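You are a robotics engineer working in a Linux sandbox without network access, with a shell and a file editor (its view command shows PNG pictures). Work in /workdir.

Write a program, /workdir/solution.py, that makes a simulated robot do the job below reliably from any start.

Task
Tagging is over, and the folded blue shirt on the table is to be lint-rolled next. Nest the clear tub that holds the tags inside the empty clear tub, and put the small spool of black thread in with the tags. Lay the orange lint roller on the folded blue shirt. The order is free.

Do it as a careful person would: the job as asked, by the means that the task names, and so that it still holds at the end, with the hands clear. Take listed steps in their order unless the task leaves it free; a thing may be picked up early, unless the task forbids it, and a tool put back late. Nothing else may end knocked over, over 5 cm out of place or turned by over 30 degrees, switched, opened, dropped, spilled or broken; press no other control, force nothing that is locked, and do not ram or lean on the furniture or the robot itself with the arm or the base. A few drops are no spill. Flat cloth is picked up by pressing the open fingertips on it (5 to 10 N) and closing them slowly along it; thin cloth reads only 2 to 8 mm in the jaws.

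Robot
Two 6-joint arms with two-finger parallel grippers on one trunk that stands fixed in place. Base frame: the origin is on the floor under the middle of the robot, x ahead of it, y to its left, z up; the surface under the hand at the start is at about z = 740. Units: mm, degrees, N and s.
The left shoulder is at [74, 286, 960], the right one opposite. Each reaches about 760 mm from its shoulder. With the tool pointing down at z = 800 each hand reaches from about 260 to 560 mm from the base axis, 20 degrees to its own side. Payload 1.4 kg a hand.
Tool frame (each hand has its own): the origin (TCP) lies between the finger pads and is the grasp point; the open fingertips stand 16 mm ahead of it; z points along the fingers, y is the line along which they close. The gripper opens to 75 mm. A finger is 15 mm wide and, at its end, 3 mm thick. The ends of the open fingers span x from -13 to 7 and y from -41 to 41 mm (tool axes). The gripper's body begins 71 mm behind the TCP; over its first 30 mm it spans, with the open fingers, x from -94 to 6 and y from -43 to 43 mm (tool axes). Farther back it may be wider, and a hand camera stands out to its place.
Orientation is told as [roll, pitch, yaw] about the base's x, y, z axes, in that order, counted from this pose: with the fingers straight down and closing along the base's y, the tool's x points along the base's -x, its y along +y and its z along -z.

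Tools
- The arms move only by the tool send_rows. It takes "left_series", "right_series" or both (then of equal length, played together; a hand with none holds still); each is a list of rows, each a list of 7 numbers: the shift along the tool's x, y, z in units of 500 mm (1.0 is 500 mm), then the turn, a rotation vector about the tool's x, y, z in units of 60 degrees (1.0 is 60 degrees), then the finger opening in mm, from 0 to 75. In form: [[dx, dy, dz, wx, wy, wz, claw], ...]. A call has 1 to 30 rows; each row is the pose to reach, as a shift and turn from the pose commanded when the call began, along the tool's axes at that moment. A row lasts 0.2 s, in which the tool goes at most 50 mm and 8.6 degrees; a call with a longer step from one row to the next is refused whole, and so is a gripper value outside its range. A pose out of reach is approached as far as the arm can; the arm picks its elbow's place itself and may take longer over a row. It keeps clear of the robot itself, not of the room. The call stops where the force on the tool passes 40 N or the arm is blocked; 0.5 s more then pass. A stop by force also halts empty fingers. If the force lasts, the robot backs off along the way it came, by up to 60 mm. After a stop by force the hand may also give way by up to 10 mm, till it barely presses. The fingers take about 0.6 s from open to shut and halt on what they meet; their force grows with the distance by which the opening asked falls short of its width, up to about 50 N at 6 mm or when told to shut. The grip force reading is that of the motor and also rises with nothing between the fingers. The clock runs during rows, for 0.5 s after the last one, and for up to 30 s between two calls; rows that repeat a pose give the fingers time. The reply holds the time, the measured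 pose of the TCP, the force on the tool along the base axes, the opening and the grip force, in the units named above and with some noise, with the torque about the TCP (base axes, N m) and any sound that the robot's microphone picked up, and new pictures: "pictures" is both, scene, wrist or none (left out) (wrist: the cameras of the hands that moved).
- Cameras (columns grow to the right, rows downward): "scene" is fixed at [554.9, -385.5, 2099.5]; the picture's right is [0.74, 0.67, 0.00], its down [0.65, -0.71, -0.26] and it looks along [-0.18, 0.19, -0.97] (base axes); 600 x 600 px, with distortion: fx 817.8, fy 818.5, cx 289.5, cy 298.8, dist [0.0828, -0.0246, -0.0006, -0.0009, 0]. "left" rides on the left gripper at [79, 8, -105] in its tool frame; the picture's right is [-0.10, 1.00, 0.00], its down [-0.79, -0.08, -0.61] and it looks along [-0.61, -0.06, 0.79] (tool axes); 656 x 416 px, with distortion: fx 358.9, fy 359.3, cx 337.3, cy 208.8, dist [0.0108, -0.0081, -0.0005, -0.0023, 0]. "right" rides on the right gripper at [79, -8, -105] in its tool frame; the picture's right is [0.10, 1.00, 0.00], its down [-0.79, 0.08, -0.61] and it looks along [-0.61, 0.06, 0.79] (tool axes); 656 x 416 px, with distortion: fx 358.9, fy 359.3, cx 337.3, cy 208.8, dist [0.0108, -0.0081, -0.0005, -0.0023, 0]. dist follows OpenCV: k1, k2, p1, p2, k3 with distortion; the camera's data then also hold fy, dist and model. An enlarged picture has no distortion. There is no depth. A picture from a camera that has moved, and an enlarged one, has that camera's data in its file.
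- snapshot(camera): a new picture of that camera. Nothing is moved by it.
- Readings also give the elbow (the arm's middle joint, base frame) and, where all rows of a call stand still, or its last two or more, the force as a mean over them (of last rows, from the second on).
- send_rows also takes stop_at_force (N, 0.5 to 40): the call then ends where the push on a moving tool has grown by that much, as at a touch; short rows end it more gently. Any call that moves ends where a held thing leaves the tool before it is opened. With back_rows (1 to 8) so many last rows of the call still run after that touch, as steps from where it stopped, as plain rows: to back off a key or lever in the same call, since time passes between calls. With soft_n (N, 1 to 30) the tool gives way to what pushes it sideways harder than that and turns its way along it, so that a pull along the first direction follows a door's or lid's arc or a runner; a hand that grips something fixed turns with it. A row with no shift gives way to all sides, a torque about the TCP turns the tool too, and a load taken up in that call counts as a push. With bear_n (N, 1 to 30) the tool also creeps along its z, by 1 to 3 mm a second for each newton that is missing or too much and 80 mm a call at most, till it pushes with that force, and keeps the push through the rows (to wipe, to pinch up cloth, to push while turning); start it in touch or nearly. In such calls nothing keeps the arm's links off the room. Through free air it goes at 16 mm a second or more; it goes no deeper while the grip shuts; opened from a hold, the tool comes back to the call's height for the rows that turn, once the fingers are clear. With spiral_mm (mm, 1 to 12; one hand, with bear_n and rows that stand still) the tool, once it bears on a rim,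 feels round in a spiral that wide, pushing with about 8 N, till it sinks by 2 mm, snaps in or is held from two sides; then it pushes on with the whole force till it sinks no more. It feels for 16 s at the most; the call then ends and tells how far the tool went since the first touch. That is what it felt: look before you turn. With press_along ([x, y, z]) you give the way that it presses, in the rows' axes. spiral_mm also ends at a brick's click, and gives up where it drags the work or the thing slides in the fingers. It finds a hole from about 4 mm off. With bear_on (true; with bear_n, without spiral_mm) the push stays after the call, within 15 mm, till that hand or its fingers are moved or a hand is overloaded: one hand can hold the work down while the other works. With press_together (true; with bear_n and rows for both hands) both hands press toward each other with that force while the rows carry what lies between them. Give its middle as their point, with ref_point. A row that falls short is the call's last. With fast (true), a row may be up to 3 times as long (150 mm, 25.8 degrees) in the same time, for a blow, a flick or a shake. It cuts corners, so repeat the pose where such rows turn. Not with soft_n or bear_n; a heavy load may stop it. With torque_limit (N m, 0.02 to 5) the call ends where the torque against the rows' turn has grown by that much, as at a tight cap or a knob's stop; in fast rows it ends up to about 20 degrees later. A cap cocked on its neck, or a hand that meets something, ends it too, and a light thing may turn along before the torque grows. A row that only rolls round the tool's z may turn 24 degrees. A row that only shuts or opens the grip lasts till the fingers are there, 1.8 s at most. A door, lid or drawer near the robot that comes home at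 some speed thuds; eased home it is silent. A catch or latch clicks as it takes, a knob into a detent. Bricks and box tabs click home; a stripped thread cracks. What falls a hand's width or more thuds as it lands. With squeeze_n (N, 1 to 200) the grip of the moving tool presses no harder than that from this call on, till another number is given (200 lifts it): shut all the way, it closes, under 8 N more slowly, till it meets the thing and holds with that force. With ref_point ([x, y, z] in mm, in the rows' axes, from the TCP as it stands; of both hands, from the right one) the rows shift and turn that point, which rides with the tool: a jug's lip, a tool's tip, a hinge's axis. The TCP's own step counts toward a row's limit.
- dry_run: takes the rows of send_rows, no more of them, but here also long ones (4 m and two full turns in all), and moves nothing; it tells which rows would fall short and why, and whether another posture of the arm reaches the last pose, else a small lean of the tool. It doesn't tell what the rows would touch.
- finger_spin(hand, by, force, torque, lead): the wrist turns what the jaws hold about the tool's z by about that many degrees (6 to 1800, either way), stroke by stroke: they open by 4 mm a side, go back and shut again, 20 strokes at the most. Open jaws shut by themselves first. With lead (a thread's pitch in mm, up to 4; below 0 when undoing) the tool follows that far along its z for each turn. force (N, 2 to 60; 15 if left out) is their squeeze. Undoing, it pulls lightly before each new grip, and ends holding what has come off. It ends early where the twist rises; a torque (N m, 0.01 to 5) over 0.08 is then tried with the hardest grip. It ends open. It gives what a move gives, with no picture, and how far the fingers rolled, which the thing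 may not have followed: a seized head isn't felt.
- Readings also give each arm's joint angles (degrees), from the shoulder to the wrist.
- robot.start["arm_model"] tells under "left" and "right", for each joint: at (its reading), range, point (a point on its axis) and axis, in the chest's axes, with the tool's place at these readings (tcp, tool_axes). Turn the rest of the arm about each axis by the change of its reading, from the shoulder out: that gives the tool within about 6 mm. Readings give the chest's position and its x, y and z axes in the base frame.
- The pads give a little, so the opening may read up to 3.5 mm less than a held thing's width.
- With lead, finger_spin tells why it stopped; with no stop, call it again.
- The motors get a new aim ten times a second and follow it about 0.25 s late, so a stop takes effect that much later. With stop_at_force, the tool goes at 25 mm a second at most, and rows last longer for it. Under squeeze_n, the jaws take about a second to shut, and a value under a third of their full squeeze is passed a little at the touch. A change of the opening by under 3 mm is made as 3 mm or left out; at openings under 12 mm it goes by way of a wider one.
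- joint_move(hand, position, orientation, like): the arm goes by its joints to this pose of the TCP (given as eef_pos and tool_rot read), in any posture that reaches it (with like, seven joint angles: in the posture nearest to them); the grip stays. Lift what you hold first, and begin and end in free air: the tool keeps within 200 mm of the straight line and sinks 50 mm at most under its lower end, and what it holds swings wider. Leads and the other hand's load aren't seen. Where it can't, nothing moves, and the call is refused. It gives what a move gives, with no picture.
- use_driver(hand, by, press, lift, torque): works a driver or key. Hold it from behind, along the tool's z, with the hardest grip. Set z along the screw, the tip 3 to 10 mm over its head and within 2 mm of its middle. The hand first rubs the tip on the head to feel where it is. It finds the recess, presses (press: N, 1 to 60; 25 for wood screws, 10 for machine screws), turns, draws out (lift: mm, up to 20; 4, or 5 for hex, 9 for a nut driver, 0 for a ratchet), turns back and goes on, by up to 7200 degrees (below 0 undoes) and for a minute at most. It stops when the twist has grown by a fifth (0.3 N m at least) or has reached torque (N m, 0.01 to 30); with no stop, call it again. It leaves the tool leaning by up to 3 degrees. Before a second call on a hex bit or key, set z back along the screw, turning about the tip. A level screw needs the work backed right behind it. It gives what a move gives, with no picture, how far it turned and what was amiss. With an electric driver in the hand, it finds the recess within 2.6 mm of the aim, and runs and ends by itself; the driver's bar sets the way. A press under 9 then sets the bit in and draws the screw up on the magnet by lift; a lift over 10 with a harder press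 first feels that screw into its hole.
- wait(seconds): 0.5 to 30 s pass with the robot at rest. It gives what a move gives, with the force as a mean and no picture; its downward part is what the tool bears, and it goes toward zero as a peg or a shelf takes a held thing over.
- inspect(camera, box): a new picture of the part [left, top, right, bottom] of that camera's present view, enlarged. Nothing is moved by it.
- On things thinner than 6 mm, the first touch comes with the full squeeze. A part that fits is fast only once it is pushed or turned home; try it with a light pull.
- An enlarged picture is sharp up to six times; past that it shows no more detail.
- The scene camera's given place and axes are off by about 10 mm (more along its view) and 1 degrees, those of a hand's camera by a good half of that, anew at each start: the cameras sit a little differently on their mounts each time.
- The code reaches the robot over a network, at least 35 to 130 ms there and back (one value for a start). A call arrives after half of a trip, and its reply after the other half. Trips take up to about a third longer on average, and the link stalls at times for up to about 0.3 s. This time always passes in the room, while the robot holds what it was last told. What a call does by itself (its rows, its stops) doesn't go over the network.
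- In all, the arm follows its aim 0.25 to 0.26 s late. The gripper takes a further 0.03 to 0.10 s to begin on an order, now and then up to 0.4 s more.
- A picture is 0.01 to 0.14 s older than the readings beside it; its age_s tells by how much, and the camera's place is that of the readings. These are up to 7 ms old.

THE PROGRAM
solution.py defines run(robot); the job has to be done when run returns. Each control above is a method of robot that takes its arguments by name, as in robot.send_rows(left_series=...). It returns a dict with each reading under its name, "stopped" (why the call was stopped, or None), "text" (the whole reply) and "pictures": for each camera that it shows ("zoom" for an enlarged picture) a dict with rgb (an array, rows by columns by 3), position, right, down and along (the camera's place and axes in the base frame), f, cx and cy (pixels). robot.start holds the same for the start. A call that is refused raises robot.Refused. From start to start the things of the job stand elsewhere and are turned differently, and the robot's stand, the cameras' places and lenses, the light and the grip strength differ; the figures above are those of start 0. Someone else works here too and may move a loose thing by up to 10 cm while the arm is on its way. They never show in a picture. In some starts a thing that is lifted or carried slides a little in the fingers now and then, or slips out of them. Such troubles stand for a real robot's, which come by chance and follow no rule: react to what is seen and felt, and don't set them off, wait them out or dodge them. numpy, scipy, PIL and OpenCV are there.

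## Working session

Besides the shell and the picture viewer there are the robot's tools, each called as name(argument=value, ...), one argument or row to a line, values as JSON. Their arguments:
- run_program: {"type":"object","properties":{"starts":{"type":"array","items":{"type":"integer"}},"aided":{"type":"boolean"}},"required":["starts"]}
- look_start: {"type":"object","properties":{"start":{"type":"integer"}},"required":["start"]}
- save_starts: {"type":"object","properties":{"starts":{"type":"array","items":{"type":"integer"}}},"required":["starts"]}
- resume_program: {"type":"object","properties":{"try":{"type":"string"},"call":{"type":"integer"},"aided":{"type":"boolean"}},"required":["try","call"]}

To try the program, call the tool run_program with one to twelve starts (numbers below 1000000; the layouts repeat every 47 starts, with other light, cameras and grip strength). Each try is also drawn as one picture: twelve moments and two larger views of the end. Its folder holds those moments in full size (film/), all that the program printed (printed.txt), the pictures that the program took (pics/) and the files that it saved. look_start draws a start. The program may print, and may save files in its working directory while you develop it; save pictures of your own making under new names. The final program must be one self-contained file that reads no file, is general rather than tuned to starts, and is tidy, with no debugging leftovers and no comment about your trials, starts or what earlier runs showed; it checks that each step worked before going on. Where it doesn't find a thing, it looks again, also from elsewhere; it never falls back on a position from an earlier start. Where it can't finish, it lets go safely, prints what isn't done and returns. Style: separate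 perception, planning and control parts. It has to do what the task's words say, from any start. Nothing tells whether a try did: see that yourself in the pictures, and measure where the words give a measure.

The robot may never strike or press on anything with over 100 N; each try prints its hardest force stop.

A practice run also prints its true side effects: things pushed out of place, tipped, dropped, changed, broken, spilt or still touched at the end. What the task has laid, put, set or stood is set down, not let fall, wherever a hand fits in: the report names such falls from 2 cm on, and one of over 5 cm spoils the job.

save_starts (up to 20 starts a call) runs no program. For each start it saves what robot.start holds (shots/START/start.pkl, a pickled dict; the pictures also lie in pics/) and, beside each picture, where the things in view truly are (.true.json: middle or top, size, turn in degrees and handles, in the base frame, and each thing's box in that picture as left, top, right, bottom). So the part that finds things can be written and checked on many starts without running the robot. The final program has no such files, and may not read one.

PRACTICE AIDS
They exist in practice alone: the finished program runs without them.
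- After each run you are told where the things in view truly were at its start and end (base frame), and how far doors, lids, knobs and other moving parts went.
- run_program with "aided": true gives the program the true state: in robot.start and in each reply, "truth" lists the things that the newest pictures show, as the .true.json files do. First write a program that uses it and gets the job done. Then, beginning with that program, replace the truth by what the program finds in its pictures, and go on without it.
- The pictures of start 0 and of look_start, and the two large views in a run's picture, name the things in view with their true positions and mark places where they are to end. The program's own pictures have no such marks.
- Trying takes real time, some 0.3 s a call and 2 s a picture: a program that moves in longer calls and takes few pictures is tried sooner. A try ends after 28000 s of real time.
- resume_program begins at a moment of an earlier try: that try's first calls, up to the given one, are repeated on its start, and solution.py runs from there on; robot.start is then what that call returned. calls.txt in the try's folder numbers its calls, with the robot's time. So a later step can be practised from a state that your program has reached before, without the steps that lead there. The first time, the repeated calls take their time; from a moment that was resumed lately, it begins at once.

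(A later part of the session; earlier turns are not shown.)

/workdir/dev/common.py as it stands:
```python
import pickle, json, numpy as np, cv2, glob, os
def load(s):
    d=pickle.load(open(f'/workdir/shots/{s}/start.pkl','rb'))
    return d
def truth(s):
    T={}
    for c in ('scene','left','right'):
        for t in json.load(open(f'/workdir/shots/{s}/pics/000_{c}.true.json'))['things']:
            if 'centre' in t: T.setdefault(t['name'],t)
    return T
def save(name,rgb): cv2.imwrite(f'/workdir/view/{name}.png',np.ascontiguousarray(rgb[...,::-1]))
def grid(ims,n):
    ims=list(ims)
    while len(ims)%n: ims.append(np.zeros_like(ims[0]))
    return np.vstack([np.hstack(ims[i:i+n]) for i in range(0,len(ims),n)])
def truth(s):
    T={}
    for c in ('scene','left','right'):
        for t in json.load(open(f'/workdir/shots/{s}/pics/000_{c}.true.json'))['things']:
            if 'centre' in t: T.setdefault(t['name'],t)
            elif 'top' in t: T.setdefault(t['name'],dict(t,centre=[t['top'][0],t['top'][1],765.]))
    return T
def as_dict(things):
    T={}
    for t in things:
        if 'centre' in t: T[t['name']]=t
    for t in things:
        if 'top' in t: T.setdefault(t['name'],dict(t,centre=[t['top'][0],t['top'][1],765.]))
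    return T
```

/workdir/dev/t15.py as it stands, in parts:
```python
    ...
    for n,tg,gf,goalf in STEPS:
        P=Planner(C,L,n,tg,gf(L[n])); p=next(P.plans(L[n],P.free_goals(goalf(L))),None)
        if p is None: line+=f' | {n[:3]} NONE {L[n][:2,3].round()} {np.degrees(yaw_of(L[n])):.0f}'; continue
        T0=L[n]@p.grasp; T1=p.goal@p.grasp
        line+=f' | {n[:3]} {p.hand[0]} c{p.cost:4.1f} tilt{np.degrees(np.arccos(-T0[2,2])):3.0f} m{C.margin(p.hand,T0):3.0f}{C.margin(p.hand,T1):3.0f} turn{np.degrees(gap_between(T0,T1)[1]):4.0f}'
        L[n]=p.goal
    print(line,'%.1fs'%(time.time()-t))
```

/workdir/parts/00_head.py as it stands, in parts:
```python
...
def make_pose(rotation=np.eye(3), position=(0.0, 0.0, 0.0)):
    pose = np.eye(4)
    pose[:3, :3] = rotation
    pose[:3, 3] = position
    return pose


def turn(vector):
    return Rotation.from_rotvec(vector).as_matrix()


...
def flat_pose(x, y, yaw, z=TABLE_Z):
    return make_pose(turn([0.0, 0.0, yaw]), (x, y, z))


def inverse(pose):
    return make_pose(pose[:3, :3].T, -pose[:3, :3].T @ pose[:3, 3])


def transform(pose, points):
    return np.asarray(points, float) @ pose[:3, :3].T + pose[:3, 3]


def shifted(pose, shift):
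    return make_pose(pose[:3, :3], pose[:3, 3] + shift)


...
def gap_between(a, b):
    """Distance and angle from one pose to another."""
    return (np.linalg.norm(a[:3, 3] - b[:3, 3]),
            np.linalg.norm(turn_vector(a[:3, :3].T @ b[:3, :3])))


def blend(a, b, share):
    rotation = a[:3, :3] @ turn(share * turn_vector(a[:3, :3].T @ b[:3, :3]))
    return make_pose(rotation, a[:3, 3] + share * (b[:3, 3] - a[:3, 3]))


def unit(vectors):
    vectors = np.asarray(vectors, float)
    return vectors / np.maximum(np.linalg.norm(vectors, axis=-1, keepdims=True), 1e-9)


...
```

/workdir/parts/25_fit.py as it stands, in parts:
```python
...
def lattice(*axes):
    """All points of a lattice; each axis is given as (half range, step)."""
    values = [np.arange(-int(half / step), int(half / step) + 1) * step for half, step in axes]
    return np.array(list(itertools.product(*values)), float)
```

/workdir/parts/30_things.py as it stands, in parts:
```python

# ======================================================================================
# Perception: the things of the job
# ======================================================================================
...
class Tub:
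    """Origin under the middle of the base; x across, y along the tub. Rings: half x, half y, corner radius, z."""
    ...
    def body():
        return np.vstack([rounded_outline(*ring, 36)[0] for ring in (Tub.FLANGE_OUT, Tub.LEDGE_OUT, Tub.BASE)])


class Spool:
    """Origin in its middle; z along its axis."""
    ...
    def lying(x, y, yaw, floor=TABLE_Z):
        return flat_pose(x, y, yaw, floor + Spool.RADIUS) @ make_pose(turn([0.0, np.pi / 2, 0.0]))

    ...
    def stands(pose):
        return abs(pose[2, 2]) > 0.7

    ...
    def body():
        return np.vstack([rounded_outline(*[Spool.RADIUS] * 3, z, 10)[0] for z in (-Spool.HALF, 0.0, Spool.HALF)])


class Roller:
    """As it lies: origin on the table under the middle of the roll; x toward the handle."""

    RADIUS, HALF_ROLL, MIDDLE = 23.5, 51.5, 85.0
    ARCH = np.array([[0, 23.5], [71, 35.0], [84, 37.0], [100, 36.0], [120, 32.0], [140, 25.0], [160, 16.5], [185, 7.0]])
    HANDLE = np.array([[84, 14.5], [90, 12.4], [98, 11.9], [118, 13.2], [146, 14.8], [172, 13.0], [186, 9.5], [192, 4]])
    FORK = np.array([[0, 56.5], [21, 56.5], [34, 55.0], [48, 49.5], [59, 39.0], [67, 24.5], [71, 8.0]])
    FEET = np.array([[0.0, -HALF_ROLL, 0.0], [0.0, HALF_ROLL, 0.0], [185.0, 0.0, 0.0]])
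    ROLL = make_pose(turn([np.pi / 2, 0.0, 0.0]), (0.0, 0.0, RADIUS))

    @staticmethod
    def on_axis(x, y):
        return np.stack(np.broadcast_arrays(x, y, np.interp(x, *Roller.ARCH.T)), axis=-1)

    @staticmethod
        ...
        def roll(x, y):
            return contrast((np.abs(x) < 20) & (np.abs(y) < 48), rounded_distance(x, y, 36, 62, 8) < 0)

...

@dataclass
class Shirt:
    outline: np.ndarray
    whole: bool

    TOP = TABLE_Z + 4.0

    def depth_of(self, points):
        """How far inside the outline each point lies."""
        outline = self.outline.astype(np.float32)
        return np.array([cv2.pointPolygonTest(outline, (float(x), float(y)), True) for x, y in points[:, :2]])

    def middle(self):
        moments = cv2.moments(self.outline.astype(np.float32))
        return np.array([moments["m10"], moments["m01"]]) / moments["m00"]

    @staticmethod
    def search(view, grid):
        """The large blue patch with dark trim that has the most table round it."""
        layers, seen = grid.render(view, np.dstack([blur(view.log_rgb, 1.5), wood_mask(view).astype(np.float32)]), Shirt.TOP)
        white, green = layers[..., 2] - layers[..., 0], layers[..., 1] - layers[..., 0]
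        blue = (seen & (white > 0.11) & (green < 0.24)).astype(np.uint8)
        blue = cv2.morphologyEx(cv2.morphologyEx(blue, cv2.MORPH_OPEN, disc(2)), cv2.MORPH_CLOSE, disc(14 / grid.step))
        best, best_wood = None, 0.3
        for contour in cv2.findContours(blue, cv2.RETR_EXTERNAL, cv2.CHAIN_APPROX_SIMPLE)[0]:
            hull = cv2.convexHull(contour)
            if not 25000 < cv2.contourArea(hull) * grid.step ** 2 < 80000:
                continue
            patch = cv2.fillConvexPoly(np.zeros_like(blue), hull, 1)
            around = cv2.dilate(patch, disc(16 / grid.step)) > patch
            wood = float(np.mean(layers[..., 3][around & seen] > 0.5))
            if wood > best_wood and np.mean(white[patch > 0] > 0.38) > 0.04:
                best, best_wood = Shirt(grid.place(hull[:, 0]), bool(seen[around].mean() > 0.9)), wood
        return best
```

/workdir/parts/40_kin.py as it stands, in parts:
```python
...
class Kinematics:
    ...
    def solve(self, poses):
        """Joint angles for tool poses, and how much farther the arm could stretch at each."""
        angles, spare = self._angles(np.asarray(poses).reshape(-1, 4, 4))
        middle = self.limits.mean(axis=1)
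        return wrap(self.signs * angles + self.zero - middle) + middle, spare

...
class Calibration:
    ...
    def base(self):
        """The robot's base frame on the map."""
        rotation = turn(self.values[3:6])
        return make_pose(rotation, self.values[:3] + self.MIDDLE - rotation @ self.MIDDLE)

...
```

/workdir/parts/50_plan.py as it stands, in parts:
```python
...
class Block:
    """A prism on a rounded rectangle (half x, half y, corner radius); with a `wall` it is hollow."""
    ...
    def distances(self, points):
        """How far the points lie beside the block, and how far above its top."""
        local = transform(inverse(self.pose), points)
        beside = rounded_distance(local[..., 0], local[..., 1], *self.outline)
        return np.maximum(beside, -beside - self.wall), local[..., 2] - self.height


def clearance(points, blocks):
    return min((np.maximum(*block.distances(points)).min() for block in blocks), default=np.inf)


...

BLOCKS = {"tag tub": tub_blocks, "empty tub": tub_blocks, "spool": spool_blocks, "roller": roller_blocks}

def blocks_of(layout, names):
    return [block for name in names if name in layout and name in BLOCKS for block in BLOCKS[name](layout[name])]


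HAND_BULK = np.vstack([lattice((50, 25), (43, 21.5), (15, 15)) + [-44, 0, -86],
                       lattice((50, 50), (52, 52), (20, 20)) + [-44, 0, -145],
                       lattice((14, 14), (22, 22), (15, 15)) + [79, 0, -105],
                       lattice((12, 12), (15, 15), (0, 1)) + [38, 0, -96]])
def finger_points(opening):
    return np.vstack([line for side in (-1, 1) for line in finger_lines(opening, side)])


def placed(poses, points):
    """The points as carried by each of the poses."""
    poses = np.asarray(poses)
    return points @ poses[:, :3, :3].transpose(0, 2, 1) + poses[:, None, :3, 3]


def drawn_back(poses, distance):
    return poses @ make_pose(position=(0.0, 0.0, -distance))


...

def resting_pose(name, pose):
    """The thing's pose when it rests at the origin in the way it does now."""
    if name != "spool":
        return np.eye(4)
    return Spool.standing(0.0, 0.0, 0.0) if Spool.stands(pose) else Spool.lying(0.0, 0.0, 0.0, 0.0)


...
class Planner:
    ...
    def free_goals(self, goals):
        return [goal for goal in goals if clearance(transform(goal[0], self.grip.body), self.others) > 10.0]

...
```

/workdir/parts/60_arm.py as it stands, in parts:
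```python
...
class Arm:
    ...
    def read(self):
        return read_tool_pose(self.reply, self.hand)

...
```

View /workdir/view/a.png

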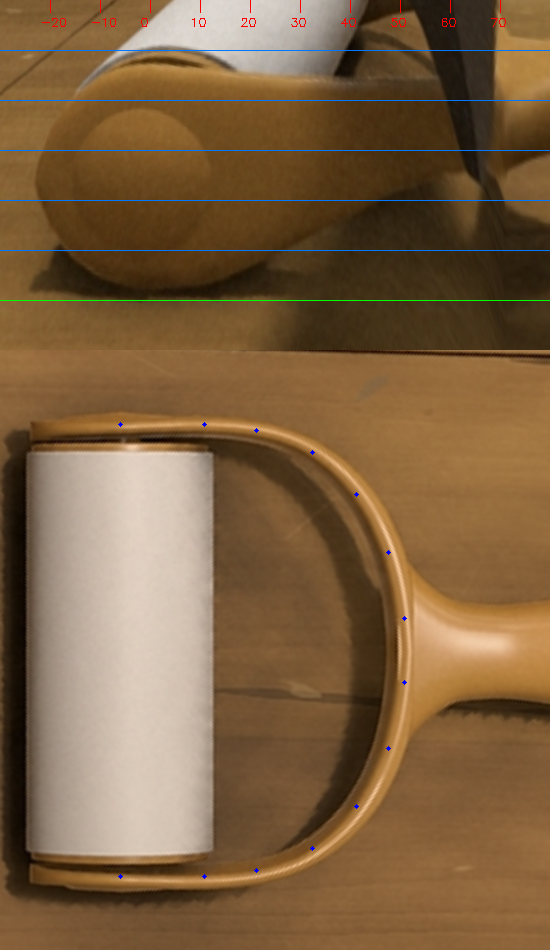

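```bash
cd /workdir && python3 - <<'EOF'
p='parts/30_things.py'; s=open(p).read()
s=s.replace("FORK = np.array([[0, 56.5], [21, 56.5], [34, 55.0], [48, 49.5], [59, 39.0], [67, 24.5], [71, 8.0]])",
"FORK = np.array([[0, 56.5], [21, 56.5], [34, 55.5], [42, 53.5], [49, 50.5], [55, 46], [60, 40], [68, 25], [71, 8]])")
open(p,'w').write(s)
p='parts/50_plan.py'; s=open(p).read()
a=s.index("@dataclass\nclass Grip:"); b=s.index("def resting_pose")
s=s[:a]+'''@dataclass
class Grasp:
    tool: np.ndarray        # the tool's pose in the thing's own frame
    width: float            # of what lies between the pads
    cost: float = 0.0

    def opening(self):
        return self.width + 24.0

    def holds_at(self, gap):
        return max(1.2, self.width - 9.0) < gap < self.width + 9.0


def tool_pose(position, yaw=0.0, tilt=0.0, lean=0.0, pad=(0.0, 0.0)):
    """A tool pose with the pads' point (x, z) at `position`; `lean` turns about the closing line, `tilt` slants it."""
    rotation = turn([0.0, 0.0, yaw]) @ FINGERS_DOWN @ turn([tilt, 0.0, 0.0]) @ turn([0.0, lean, 0.0])
    return make_pose(rotation, position - rotation @ [pad[0], 0.0, pad[1]])


def lowest_pad_point(lean):
    return FINGER_PAD[np.argmax(FINGER_PAD @ [-np.sin(lean), np.cos(lean)])]


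LEANS = rad(np.arange(-40, 41, 8))


def tub_grasps(_):
    """One wall is pinched just under the rim, with the fingers slanted as the wall and its flange are."""
    slant, depth, grasps = rad(13), 11.0, []
    long_walls = [(side, along, 60.3, 58.0, abs(along) / 15) for side in (-90, 90) for along in (0, -15, 15, -30, 30)]
    short_walls = [(side, 0, 87.3, 31.0, 3.0) for side in (0, 180)]
    for (side, along, out, straight, cost), way, lean in itertools.product(long_walls + short_walls, (1, -1), LEANS):
        tips = np.array([along, out - depth * np.sin(slant), Tub.HEIGHT - depth * np.cos(slant)])
        tool = tool_pose(tips, (1 - way) * np.pi / 2, way * slant, lean, lowest_pad_point(lean))
        fingers = transform(tool, finger_points(0.0))
        if np.abs(fingers[fingers[:, 2] < Tub.HEIGHT + 4.0, 0]).max() < straight:
            grasps.append(Grasp(flat_pose(0.0, 0.0, rad(side), 0.0) @ tool, 5.5, cost + (lean / rad(20)) ** 2))
    return grasps


def spool_grasps(pose):
    if Spool.stands(pose):
        return [Grasp(tool_pose(5.0 * UP, yaw, 0.0, lean, (-3.0, 1.0)), 2 * Spool.RADIUS, (lean / rad(25)) ** 2)
                for yaw, lean in itertools.product(rad(np.arange(0, 360, 15)), LEANS)]
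    from_table = inverse(Spool.lying(0.0, 0.0, 0.0, 0.0))
    return [Grasp(from_table @ tool_pose(4.0 * UP, quarter * np.pi / 2, 0.0, lean, lowest_pad_point(lean)),
                  2 * (Spool.HALF if quarter % 2 else Spool.RADIUS), (lean / rad(20)) ** 2 + 2.0 * (quarter % 2))
            for quarter, lean in itertools.product(range(4), LEANS)]


def roller_grasps(_):
    """By the handle if the arm reaches it, else by the fork's band; never by the sticky roll."""
    grasps, yaws = [], (0.0, np.pi)
    for x, yaw, tilt, lean, depth in itertools.product((94.0, 108.0, 124.0), yaws, rad(np.arange(-55, 56, 11)),
                                                       rad(np.arange(-48, 49, 12)), (8.0, 0.0)):
        cost = (tilt / rad(35)) ** 2 + (lean / rad(30)) ** 2 + (x - 94.0) / 20 + (8.0 - depth) / 8
        grasps.append(Grasp(tool_pose(Roller.on_axis(x, 0.0), yaw, tilt, lean, (-4.0, -depth)), 26.0, cost))
    for index, side, yaw, lean in itertools.product((3, 4, 5, 6), (1, -1), yaws, rad(np.arange(-48, 49, 8))):
        before, at, after = Roller.FORK[index - 1:index + 2] * [1, side]
        tool = tool_pose([*at, 23.0], yaw + np.arctan2(*(after - before)[::-1]), 0.0, lean, lowest_pad_point(lean))
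        grasp = Grasp(tool, 5.0, 5.0 + (lean / rad(30)) ** 2)
        fingers = transform(tool, finger_points(grasp.opening()))
        if np.hypot(fingers[:, 0], fingers[:, 2] - Roller.RADIUS).min() > Roller.RADIUS + 4.0:
            grasps.append(grasp)
    return grasps


'''+s[b:]
a=s.index("# ======================================================================================\n# Planning: moving a thing")
s=s[:a]+'''def table_goals(name, layout, target, is_bare):
    """Places on the bare table, between the thing and its target, to rest it for another grasp."""
    pose, goals = layout[name], []
    middle, rest = 0.6 * pose[:2, 3] + 0.4 * target, resting_pose(name, pose)
    for (x, y, _), yaw in itertools.product(lattice((160, 40), (160, 40), (0, 1)), rad(np.arange(0, 360, 30))):
        goal = flat_pose(*(middle + [x, y]), yaw) @ rest
        if is_bare(transform(goal, BODIES[name])):
            goals.append((goal, (np.hypot(x, y) / 80) ** 2))
    return goals


# ======================================================================================
# Planning: moving a thing
# ======================================================================================

@dataclass
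class Plan:
    hand: str
    grasp: Grasp
    goal: np.ndarray        # the thing's pose when set down
    path: list              # the tool's poses from above the start to above the goal


class Planner:
    """Chooses hand, grasp, goal and path for one thing among the others."""

    STAND_OFF, LEAST_MARGIN = 60.0, 4.0

    def __init__(self, calibration, layout, name, target):
        self.calibration, self.name = calibration, name
        self.target = blocks_of(layout, [target])
        self.others = blocks_of(layout, set(layout) - {name, target})
        self.platform = [Block(calibration.base(), (172.0, 480.0, 1.0), 848.0)]

    def _reach_cost(self, hand, tools):
        """Grows toward the arm's limits; infinite where the tool can't come to these poses and leave them."""
        lifted = tools.copy()
        lifted[..., 2, 3] += 55.0
        margin = self.calibration.margin(hand, [tools, lifted, drawn_back(tools, self.STAND_OFF)]).min(axis=0)
        return np.where(margin > self.LEAST_MARGIN, (np.maximum(20.0 - margin, 0.0) / 9) ** 2, np.inf)

    def _hand_fits(self, grasp, thing):
        """Whether the open hand can come straight to its grasp of the thing and touch nothing on the way."""
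        tools = [drawn_back(thing @ grasp.tool, distance) for distance in np.linspace(0.0, self.STAND_OFF, 4)]
        fingers, bulk = placed(tools, finger_points(grasp.opening())), placed(tools, HAND_BULK)
        around = self.others + self.platform
        return (fingers[..., 2].min() > TABLE_Z + 3.0 and bulk[..., 2].min() > TABLE_Z + 18.0
                and clearance(bulk, BLOCKS[self.name](thing) + self.target + around) > 14.0
                and clearance(fingers, around) > 9.0 and clearance(fingers, self.target) > 3.5)

    def hover(self, hand, tool):
        """A pose over the tool's stand-off that is high enough to swing to, or None."""
        near = drawn_back(tool, self.STAND_OFF)
        lowest = transform(near, np.vstack([HAND_BULK, finger_points(WIDE_OPEN)]))[:, 2].min()
        inward = unit(np.append(self.calibration.kinematics[hand].base - near[:2, 3], 0.0))
        for distance in (0.0, 25.0, 50.0, 80.0, -30.0):
            pose = shifted(near, max(TABLE_Z + 120.0 - lowest, 20.0) * UP + distance * inward)
            if self.calibration.margin(hand, pose) > self.LEAST_MARGIN:
                return pose
        return None

    def _path(self, hand, grasp, start, goal):
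        """Tool poses that carry the thing no higher than it takes to clear what lies near its way."""
        distance, angle = gap_between(start, goal)
        count = 1 + int(max(distance / 25.0, angle / rad(6.0)))
        things = np.array([blend(start, goal, share) for share in np.linspace(0.0, 1.0, count + 1)])
        tools = things @ grasp.tool
        points = np.concatenate([placed(things, BODIES[self.name]), placed(tools, HAND_BULK),
                                 placed(tools, finger_points(grasp.width))], axis=1)
        lifts = np.maximum(TABLE_Z + 32.0 - points[..., 2].min(axis=1), np.linspace(0.0, 25.0, count + 1))
        for blocks, berth in ((self.others, 35.0), (self.target, 90.0)):
            for beside, above in (block.distances(points) for block in blocks):
                lifts = np.maximum(lifts, np.where(beside < berth, 20.0 - above, 0.0).max(axis=1))
        tools[:, 2, 3] += maximum_filter1d(lifts, 3, mode="nearest")
        joints = self.calibration.kinematics[hand].solve(tools)[0]
        if (self.calibration.margin(hand, tools).min() > self.LEAST_MARGIN / 2
                and np.abs(np.diff(joints, axis=0)).max() < rad(40)
                and clearance(placed(tools, HAND_BULK), self.platform) > 14.0):
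            return list(tools)
        return None

    def _goal_costs(self, hand, grasp, start, goals):
        poses, costs = np.array([pose for pose, _ in goals]), np.array([cost for _, cost in goals])
        turning = np.arccos(np.clip((np.sum(poses[:, :3, :3] * start[:3, :3], axis=(1, 2)) - 1) / 2, -1.0, 1.0))
        return self._reach_cost(hand, poses @ grasp.tool) + costs + (turning / rad(120)) ** 2

    def free(self, goals):
        """Those goals at which the thing keeps off the others."""
        return [goal for goal in goals if clearance(transform(goal[0], BODIES[self.name]), self.others) > 10.0]

    def delivery(self, hand, grasp, start, goals):
        """The best plan that brings the thing, held by this grasp, to one of the goals; or None."""
        costs = self._goal_costs(hand, grasp, start, goals) if goals else np.zeros(0)
        for index in np.argsort(costs)[:min(25, np.isfinite(costs).sum())]:
            goal = goals[index][0]
            path = self._hand_fits(grasp, goal) and self._path(hand, grasp, start, goal)
            if path and self.hover(hand, goal @ grasp.tool) is not None:
                return Plan(hand, grasp, goal, path)
        return None

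    def plans(self, start, grasps, goals, hands=HANDS):
        """Ways to bring the thing from where it rests to one of the goals, the best first."""
        options, tools = [], start @ np.array([grasp.tool for grasp in grasps])
        for hand in hands if goals else ():
            costs = self._reach_cost(hand, tools) + [grasp.cost for grasp in grasps]
            likely = np.argsort(costs)[:np.isfinite(costs).sum()]
            for index in itertools.islice((index for index in likely if self._hand_fits(grasps[index], start)), 200):
                options.append((costs[index] + self._goal_costs(hand, grasps[index], start, goals).min(), hand, index))
        for cost, hand, index in sorted(options):
            if np.isfinite(cost) and self.hover(hand, tools[index]) is not None:
                plan = self.delivery(hand, grasps[index], start, goals)
                if plan:
                    plan.cost = cost
                    yield plan
'''
s=s.replace('''BLOCKS = {''','''BODIES = {"tag tub": Tub.body(), "empty tub": Tub.body(), "spool": Spool.body(), "roller": Roller.body()}
BLOCKS = {''')
open(p,'w').write(s)
p='dev/t15.py'; s=open(p).read()
s=s.replace('_grip','_grasps').replace("P=Planner(C,L,n,tg,gf(L[n])); p=next(P.plans(L[n],P.free_goals(goalf(L))),None)","P=Planner(C,L,n,tg); p=next(P.plans(L[n],gf(L[n]),P.free(goalf(L))),None)").replace("@p.grasp","@p.grasp.tool").replace("np.arccos(-T0[2,2])","np.arccos(min(1,-T0[2,2]))").replace("c{p.cost:4.1f}","c{p.cost:4.1f} w{p.grasp.width:2.0f}")
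s=s.replace("print(line,'%.1fs'%(time.time()-t))","if 'NONE' in line or s in (1,4,7,9,10,14,16,26,31,37,38): print(line,'%.1fs'%(time.time()-t))")
open(p,'w').write(s)
EOF
python3 dev/t15.py
```

```text
 1 | spo r c 0.1 w28 tilt  8 m 31 21 turn   0 | tag l c 6.7 w 6 tilt 34 m 71 28 turn 117 | rol r c 1.8 w26 tilt 24 m 28 71 turn  24 0.7s
 4 | spo r c 3.3 w28 tilt  8 m  4 22 turn  29 | tag l c 0.2 w 6 tilt 13 m 55 47 turn  48 | rol r c 7.0 w 5 tilt 24 m 31 36 turn  52 0.5s
 7 | spo r c 0.0 w28 tilt  0 m 48 40 turn   3 | tag l c 0.8 w 6 tilt 21 m 42 33 turn  43 | rol r c 8.2 w 5 tilt 40 m 42 41 turn  49 0.5s
 9 | spo r c 0.0 w28 tilt  0 m 56 39 turn   6 | tag l c 4.3 w 6 tilt 42 m 59 32 turn  64 | rol r c 1.2 w26 tilt  0 m 29 34 turn  20 0.8s
10 | spo r c 0.0 w28 tilt  0 m 54 31 turn   7 | tag l c 1.1 w 6 tilt 15 m 38 56 turn 115 | rol NONE [612. -28.] 25 0.6s
14 | spo r c 0.0 w28 tilt  0 m 32 36 turn   0 | tag l c 7.8 w 6 tilt 42 m 73 36 turn 106 | rol r c 4.2 w26 tilt 44 m 18 45 turn  25 0.5s
16 | spo r c 0.0 w28 tilt  0 m 56 38 turn   6 | tag l c 3.4 w 6 tilt 15 m  5 26 turn  28 | rol r c 4.4 w26 tilt 45 m 26 52 turn  84 0.6s
26 | spo r c 0.0 w28 tilt  0 m 55 32 turn   0 | tag l c 0.7 w 6 tilt 15 m 41 21 turn  88 | rol r c 8.1 w 5 tilt 40 m 27 35 turn  48 0.5s
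31 | spo l c 0.0 w28 tilt  0 m 45 53 turn   7 | tag l c 0.0 w 6 tilt 13 m 50 50 turn  26 | rol l c 5.3 w26 tilt 54 m 49 26 turn  35 0.8s
37 | spo r c 0.0 w28 tilt  0 m 49 44 turn   7 | tag l c 0.4 w 6 tilt 13 m 52 30 turn  67 | rol r c 7.4 w 5 tilt 32 m 57 27 turn  29 0.6s
38 | spo r c 0.0 w28 tilt  0 m 54 35 turn   4 | tag l c 4.3 w 6 tilt 42 m 63 35 turn  62 | rol r c 8.0 w 5 tilt 40 m 27 55 turn  27 0.5s
```

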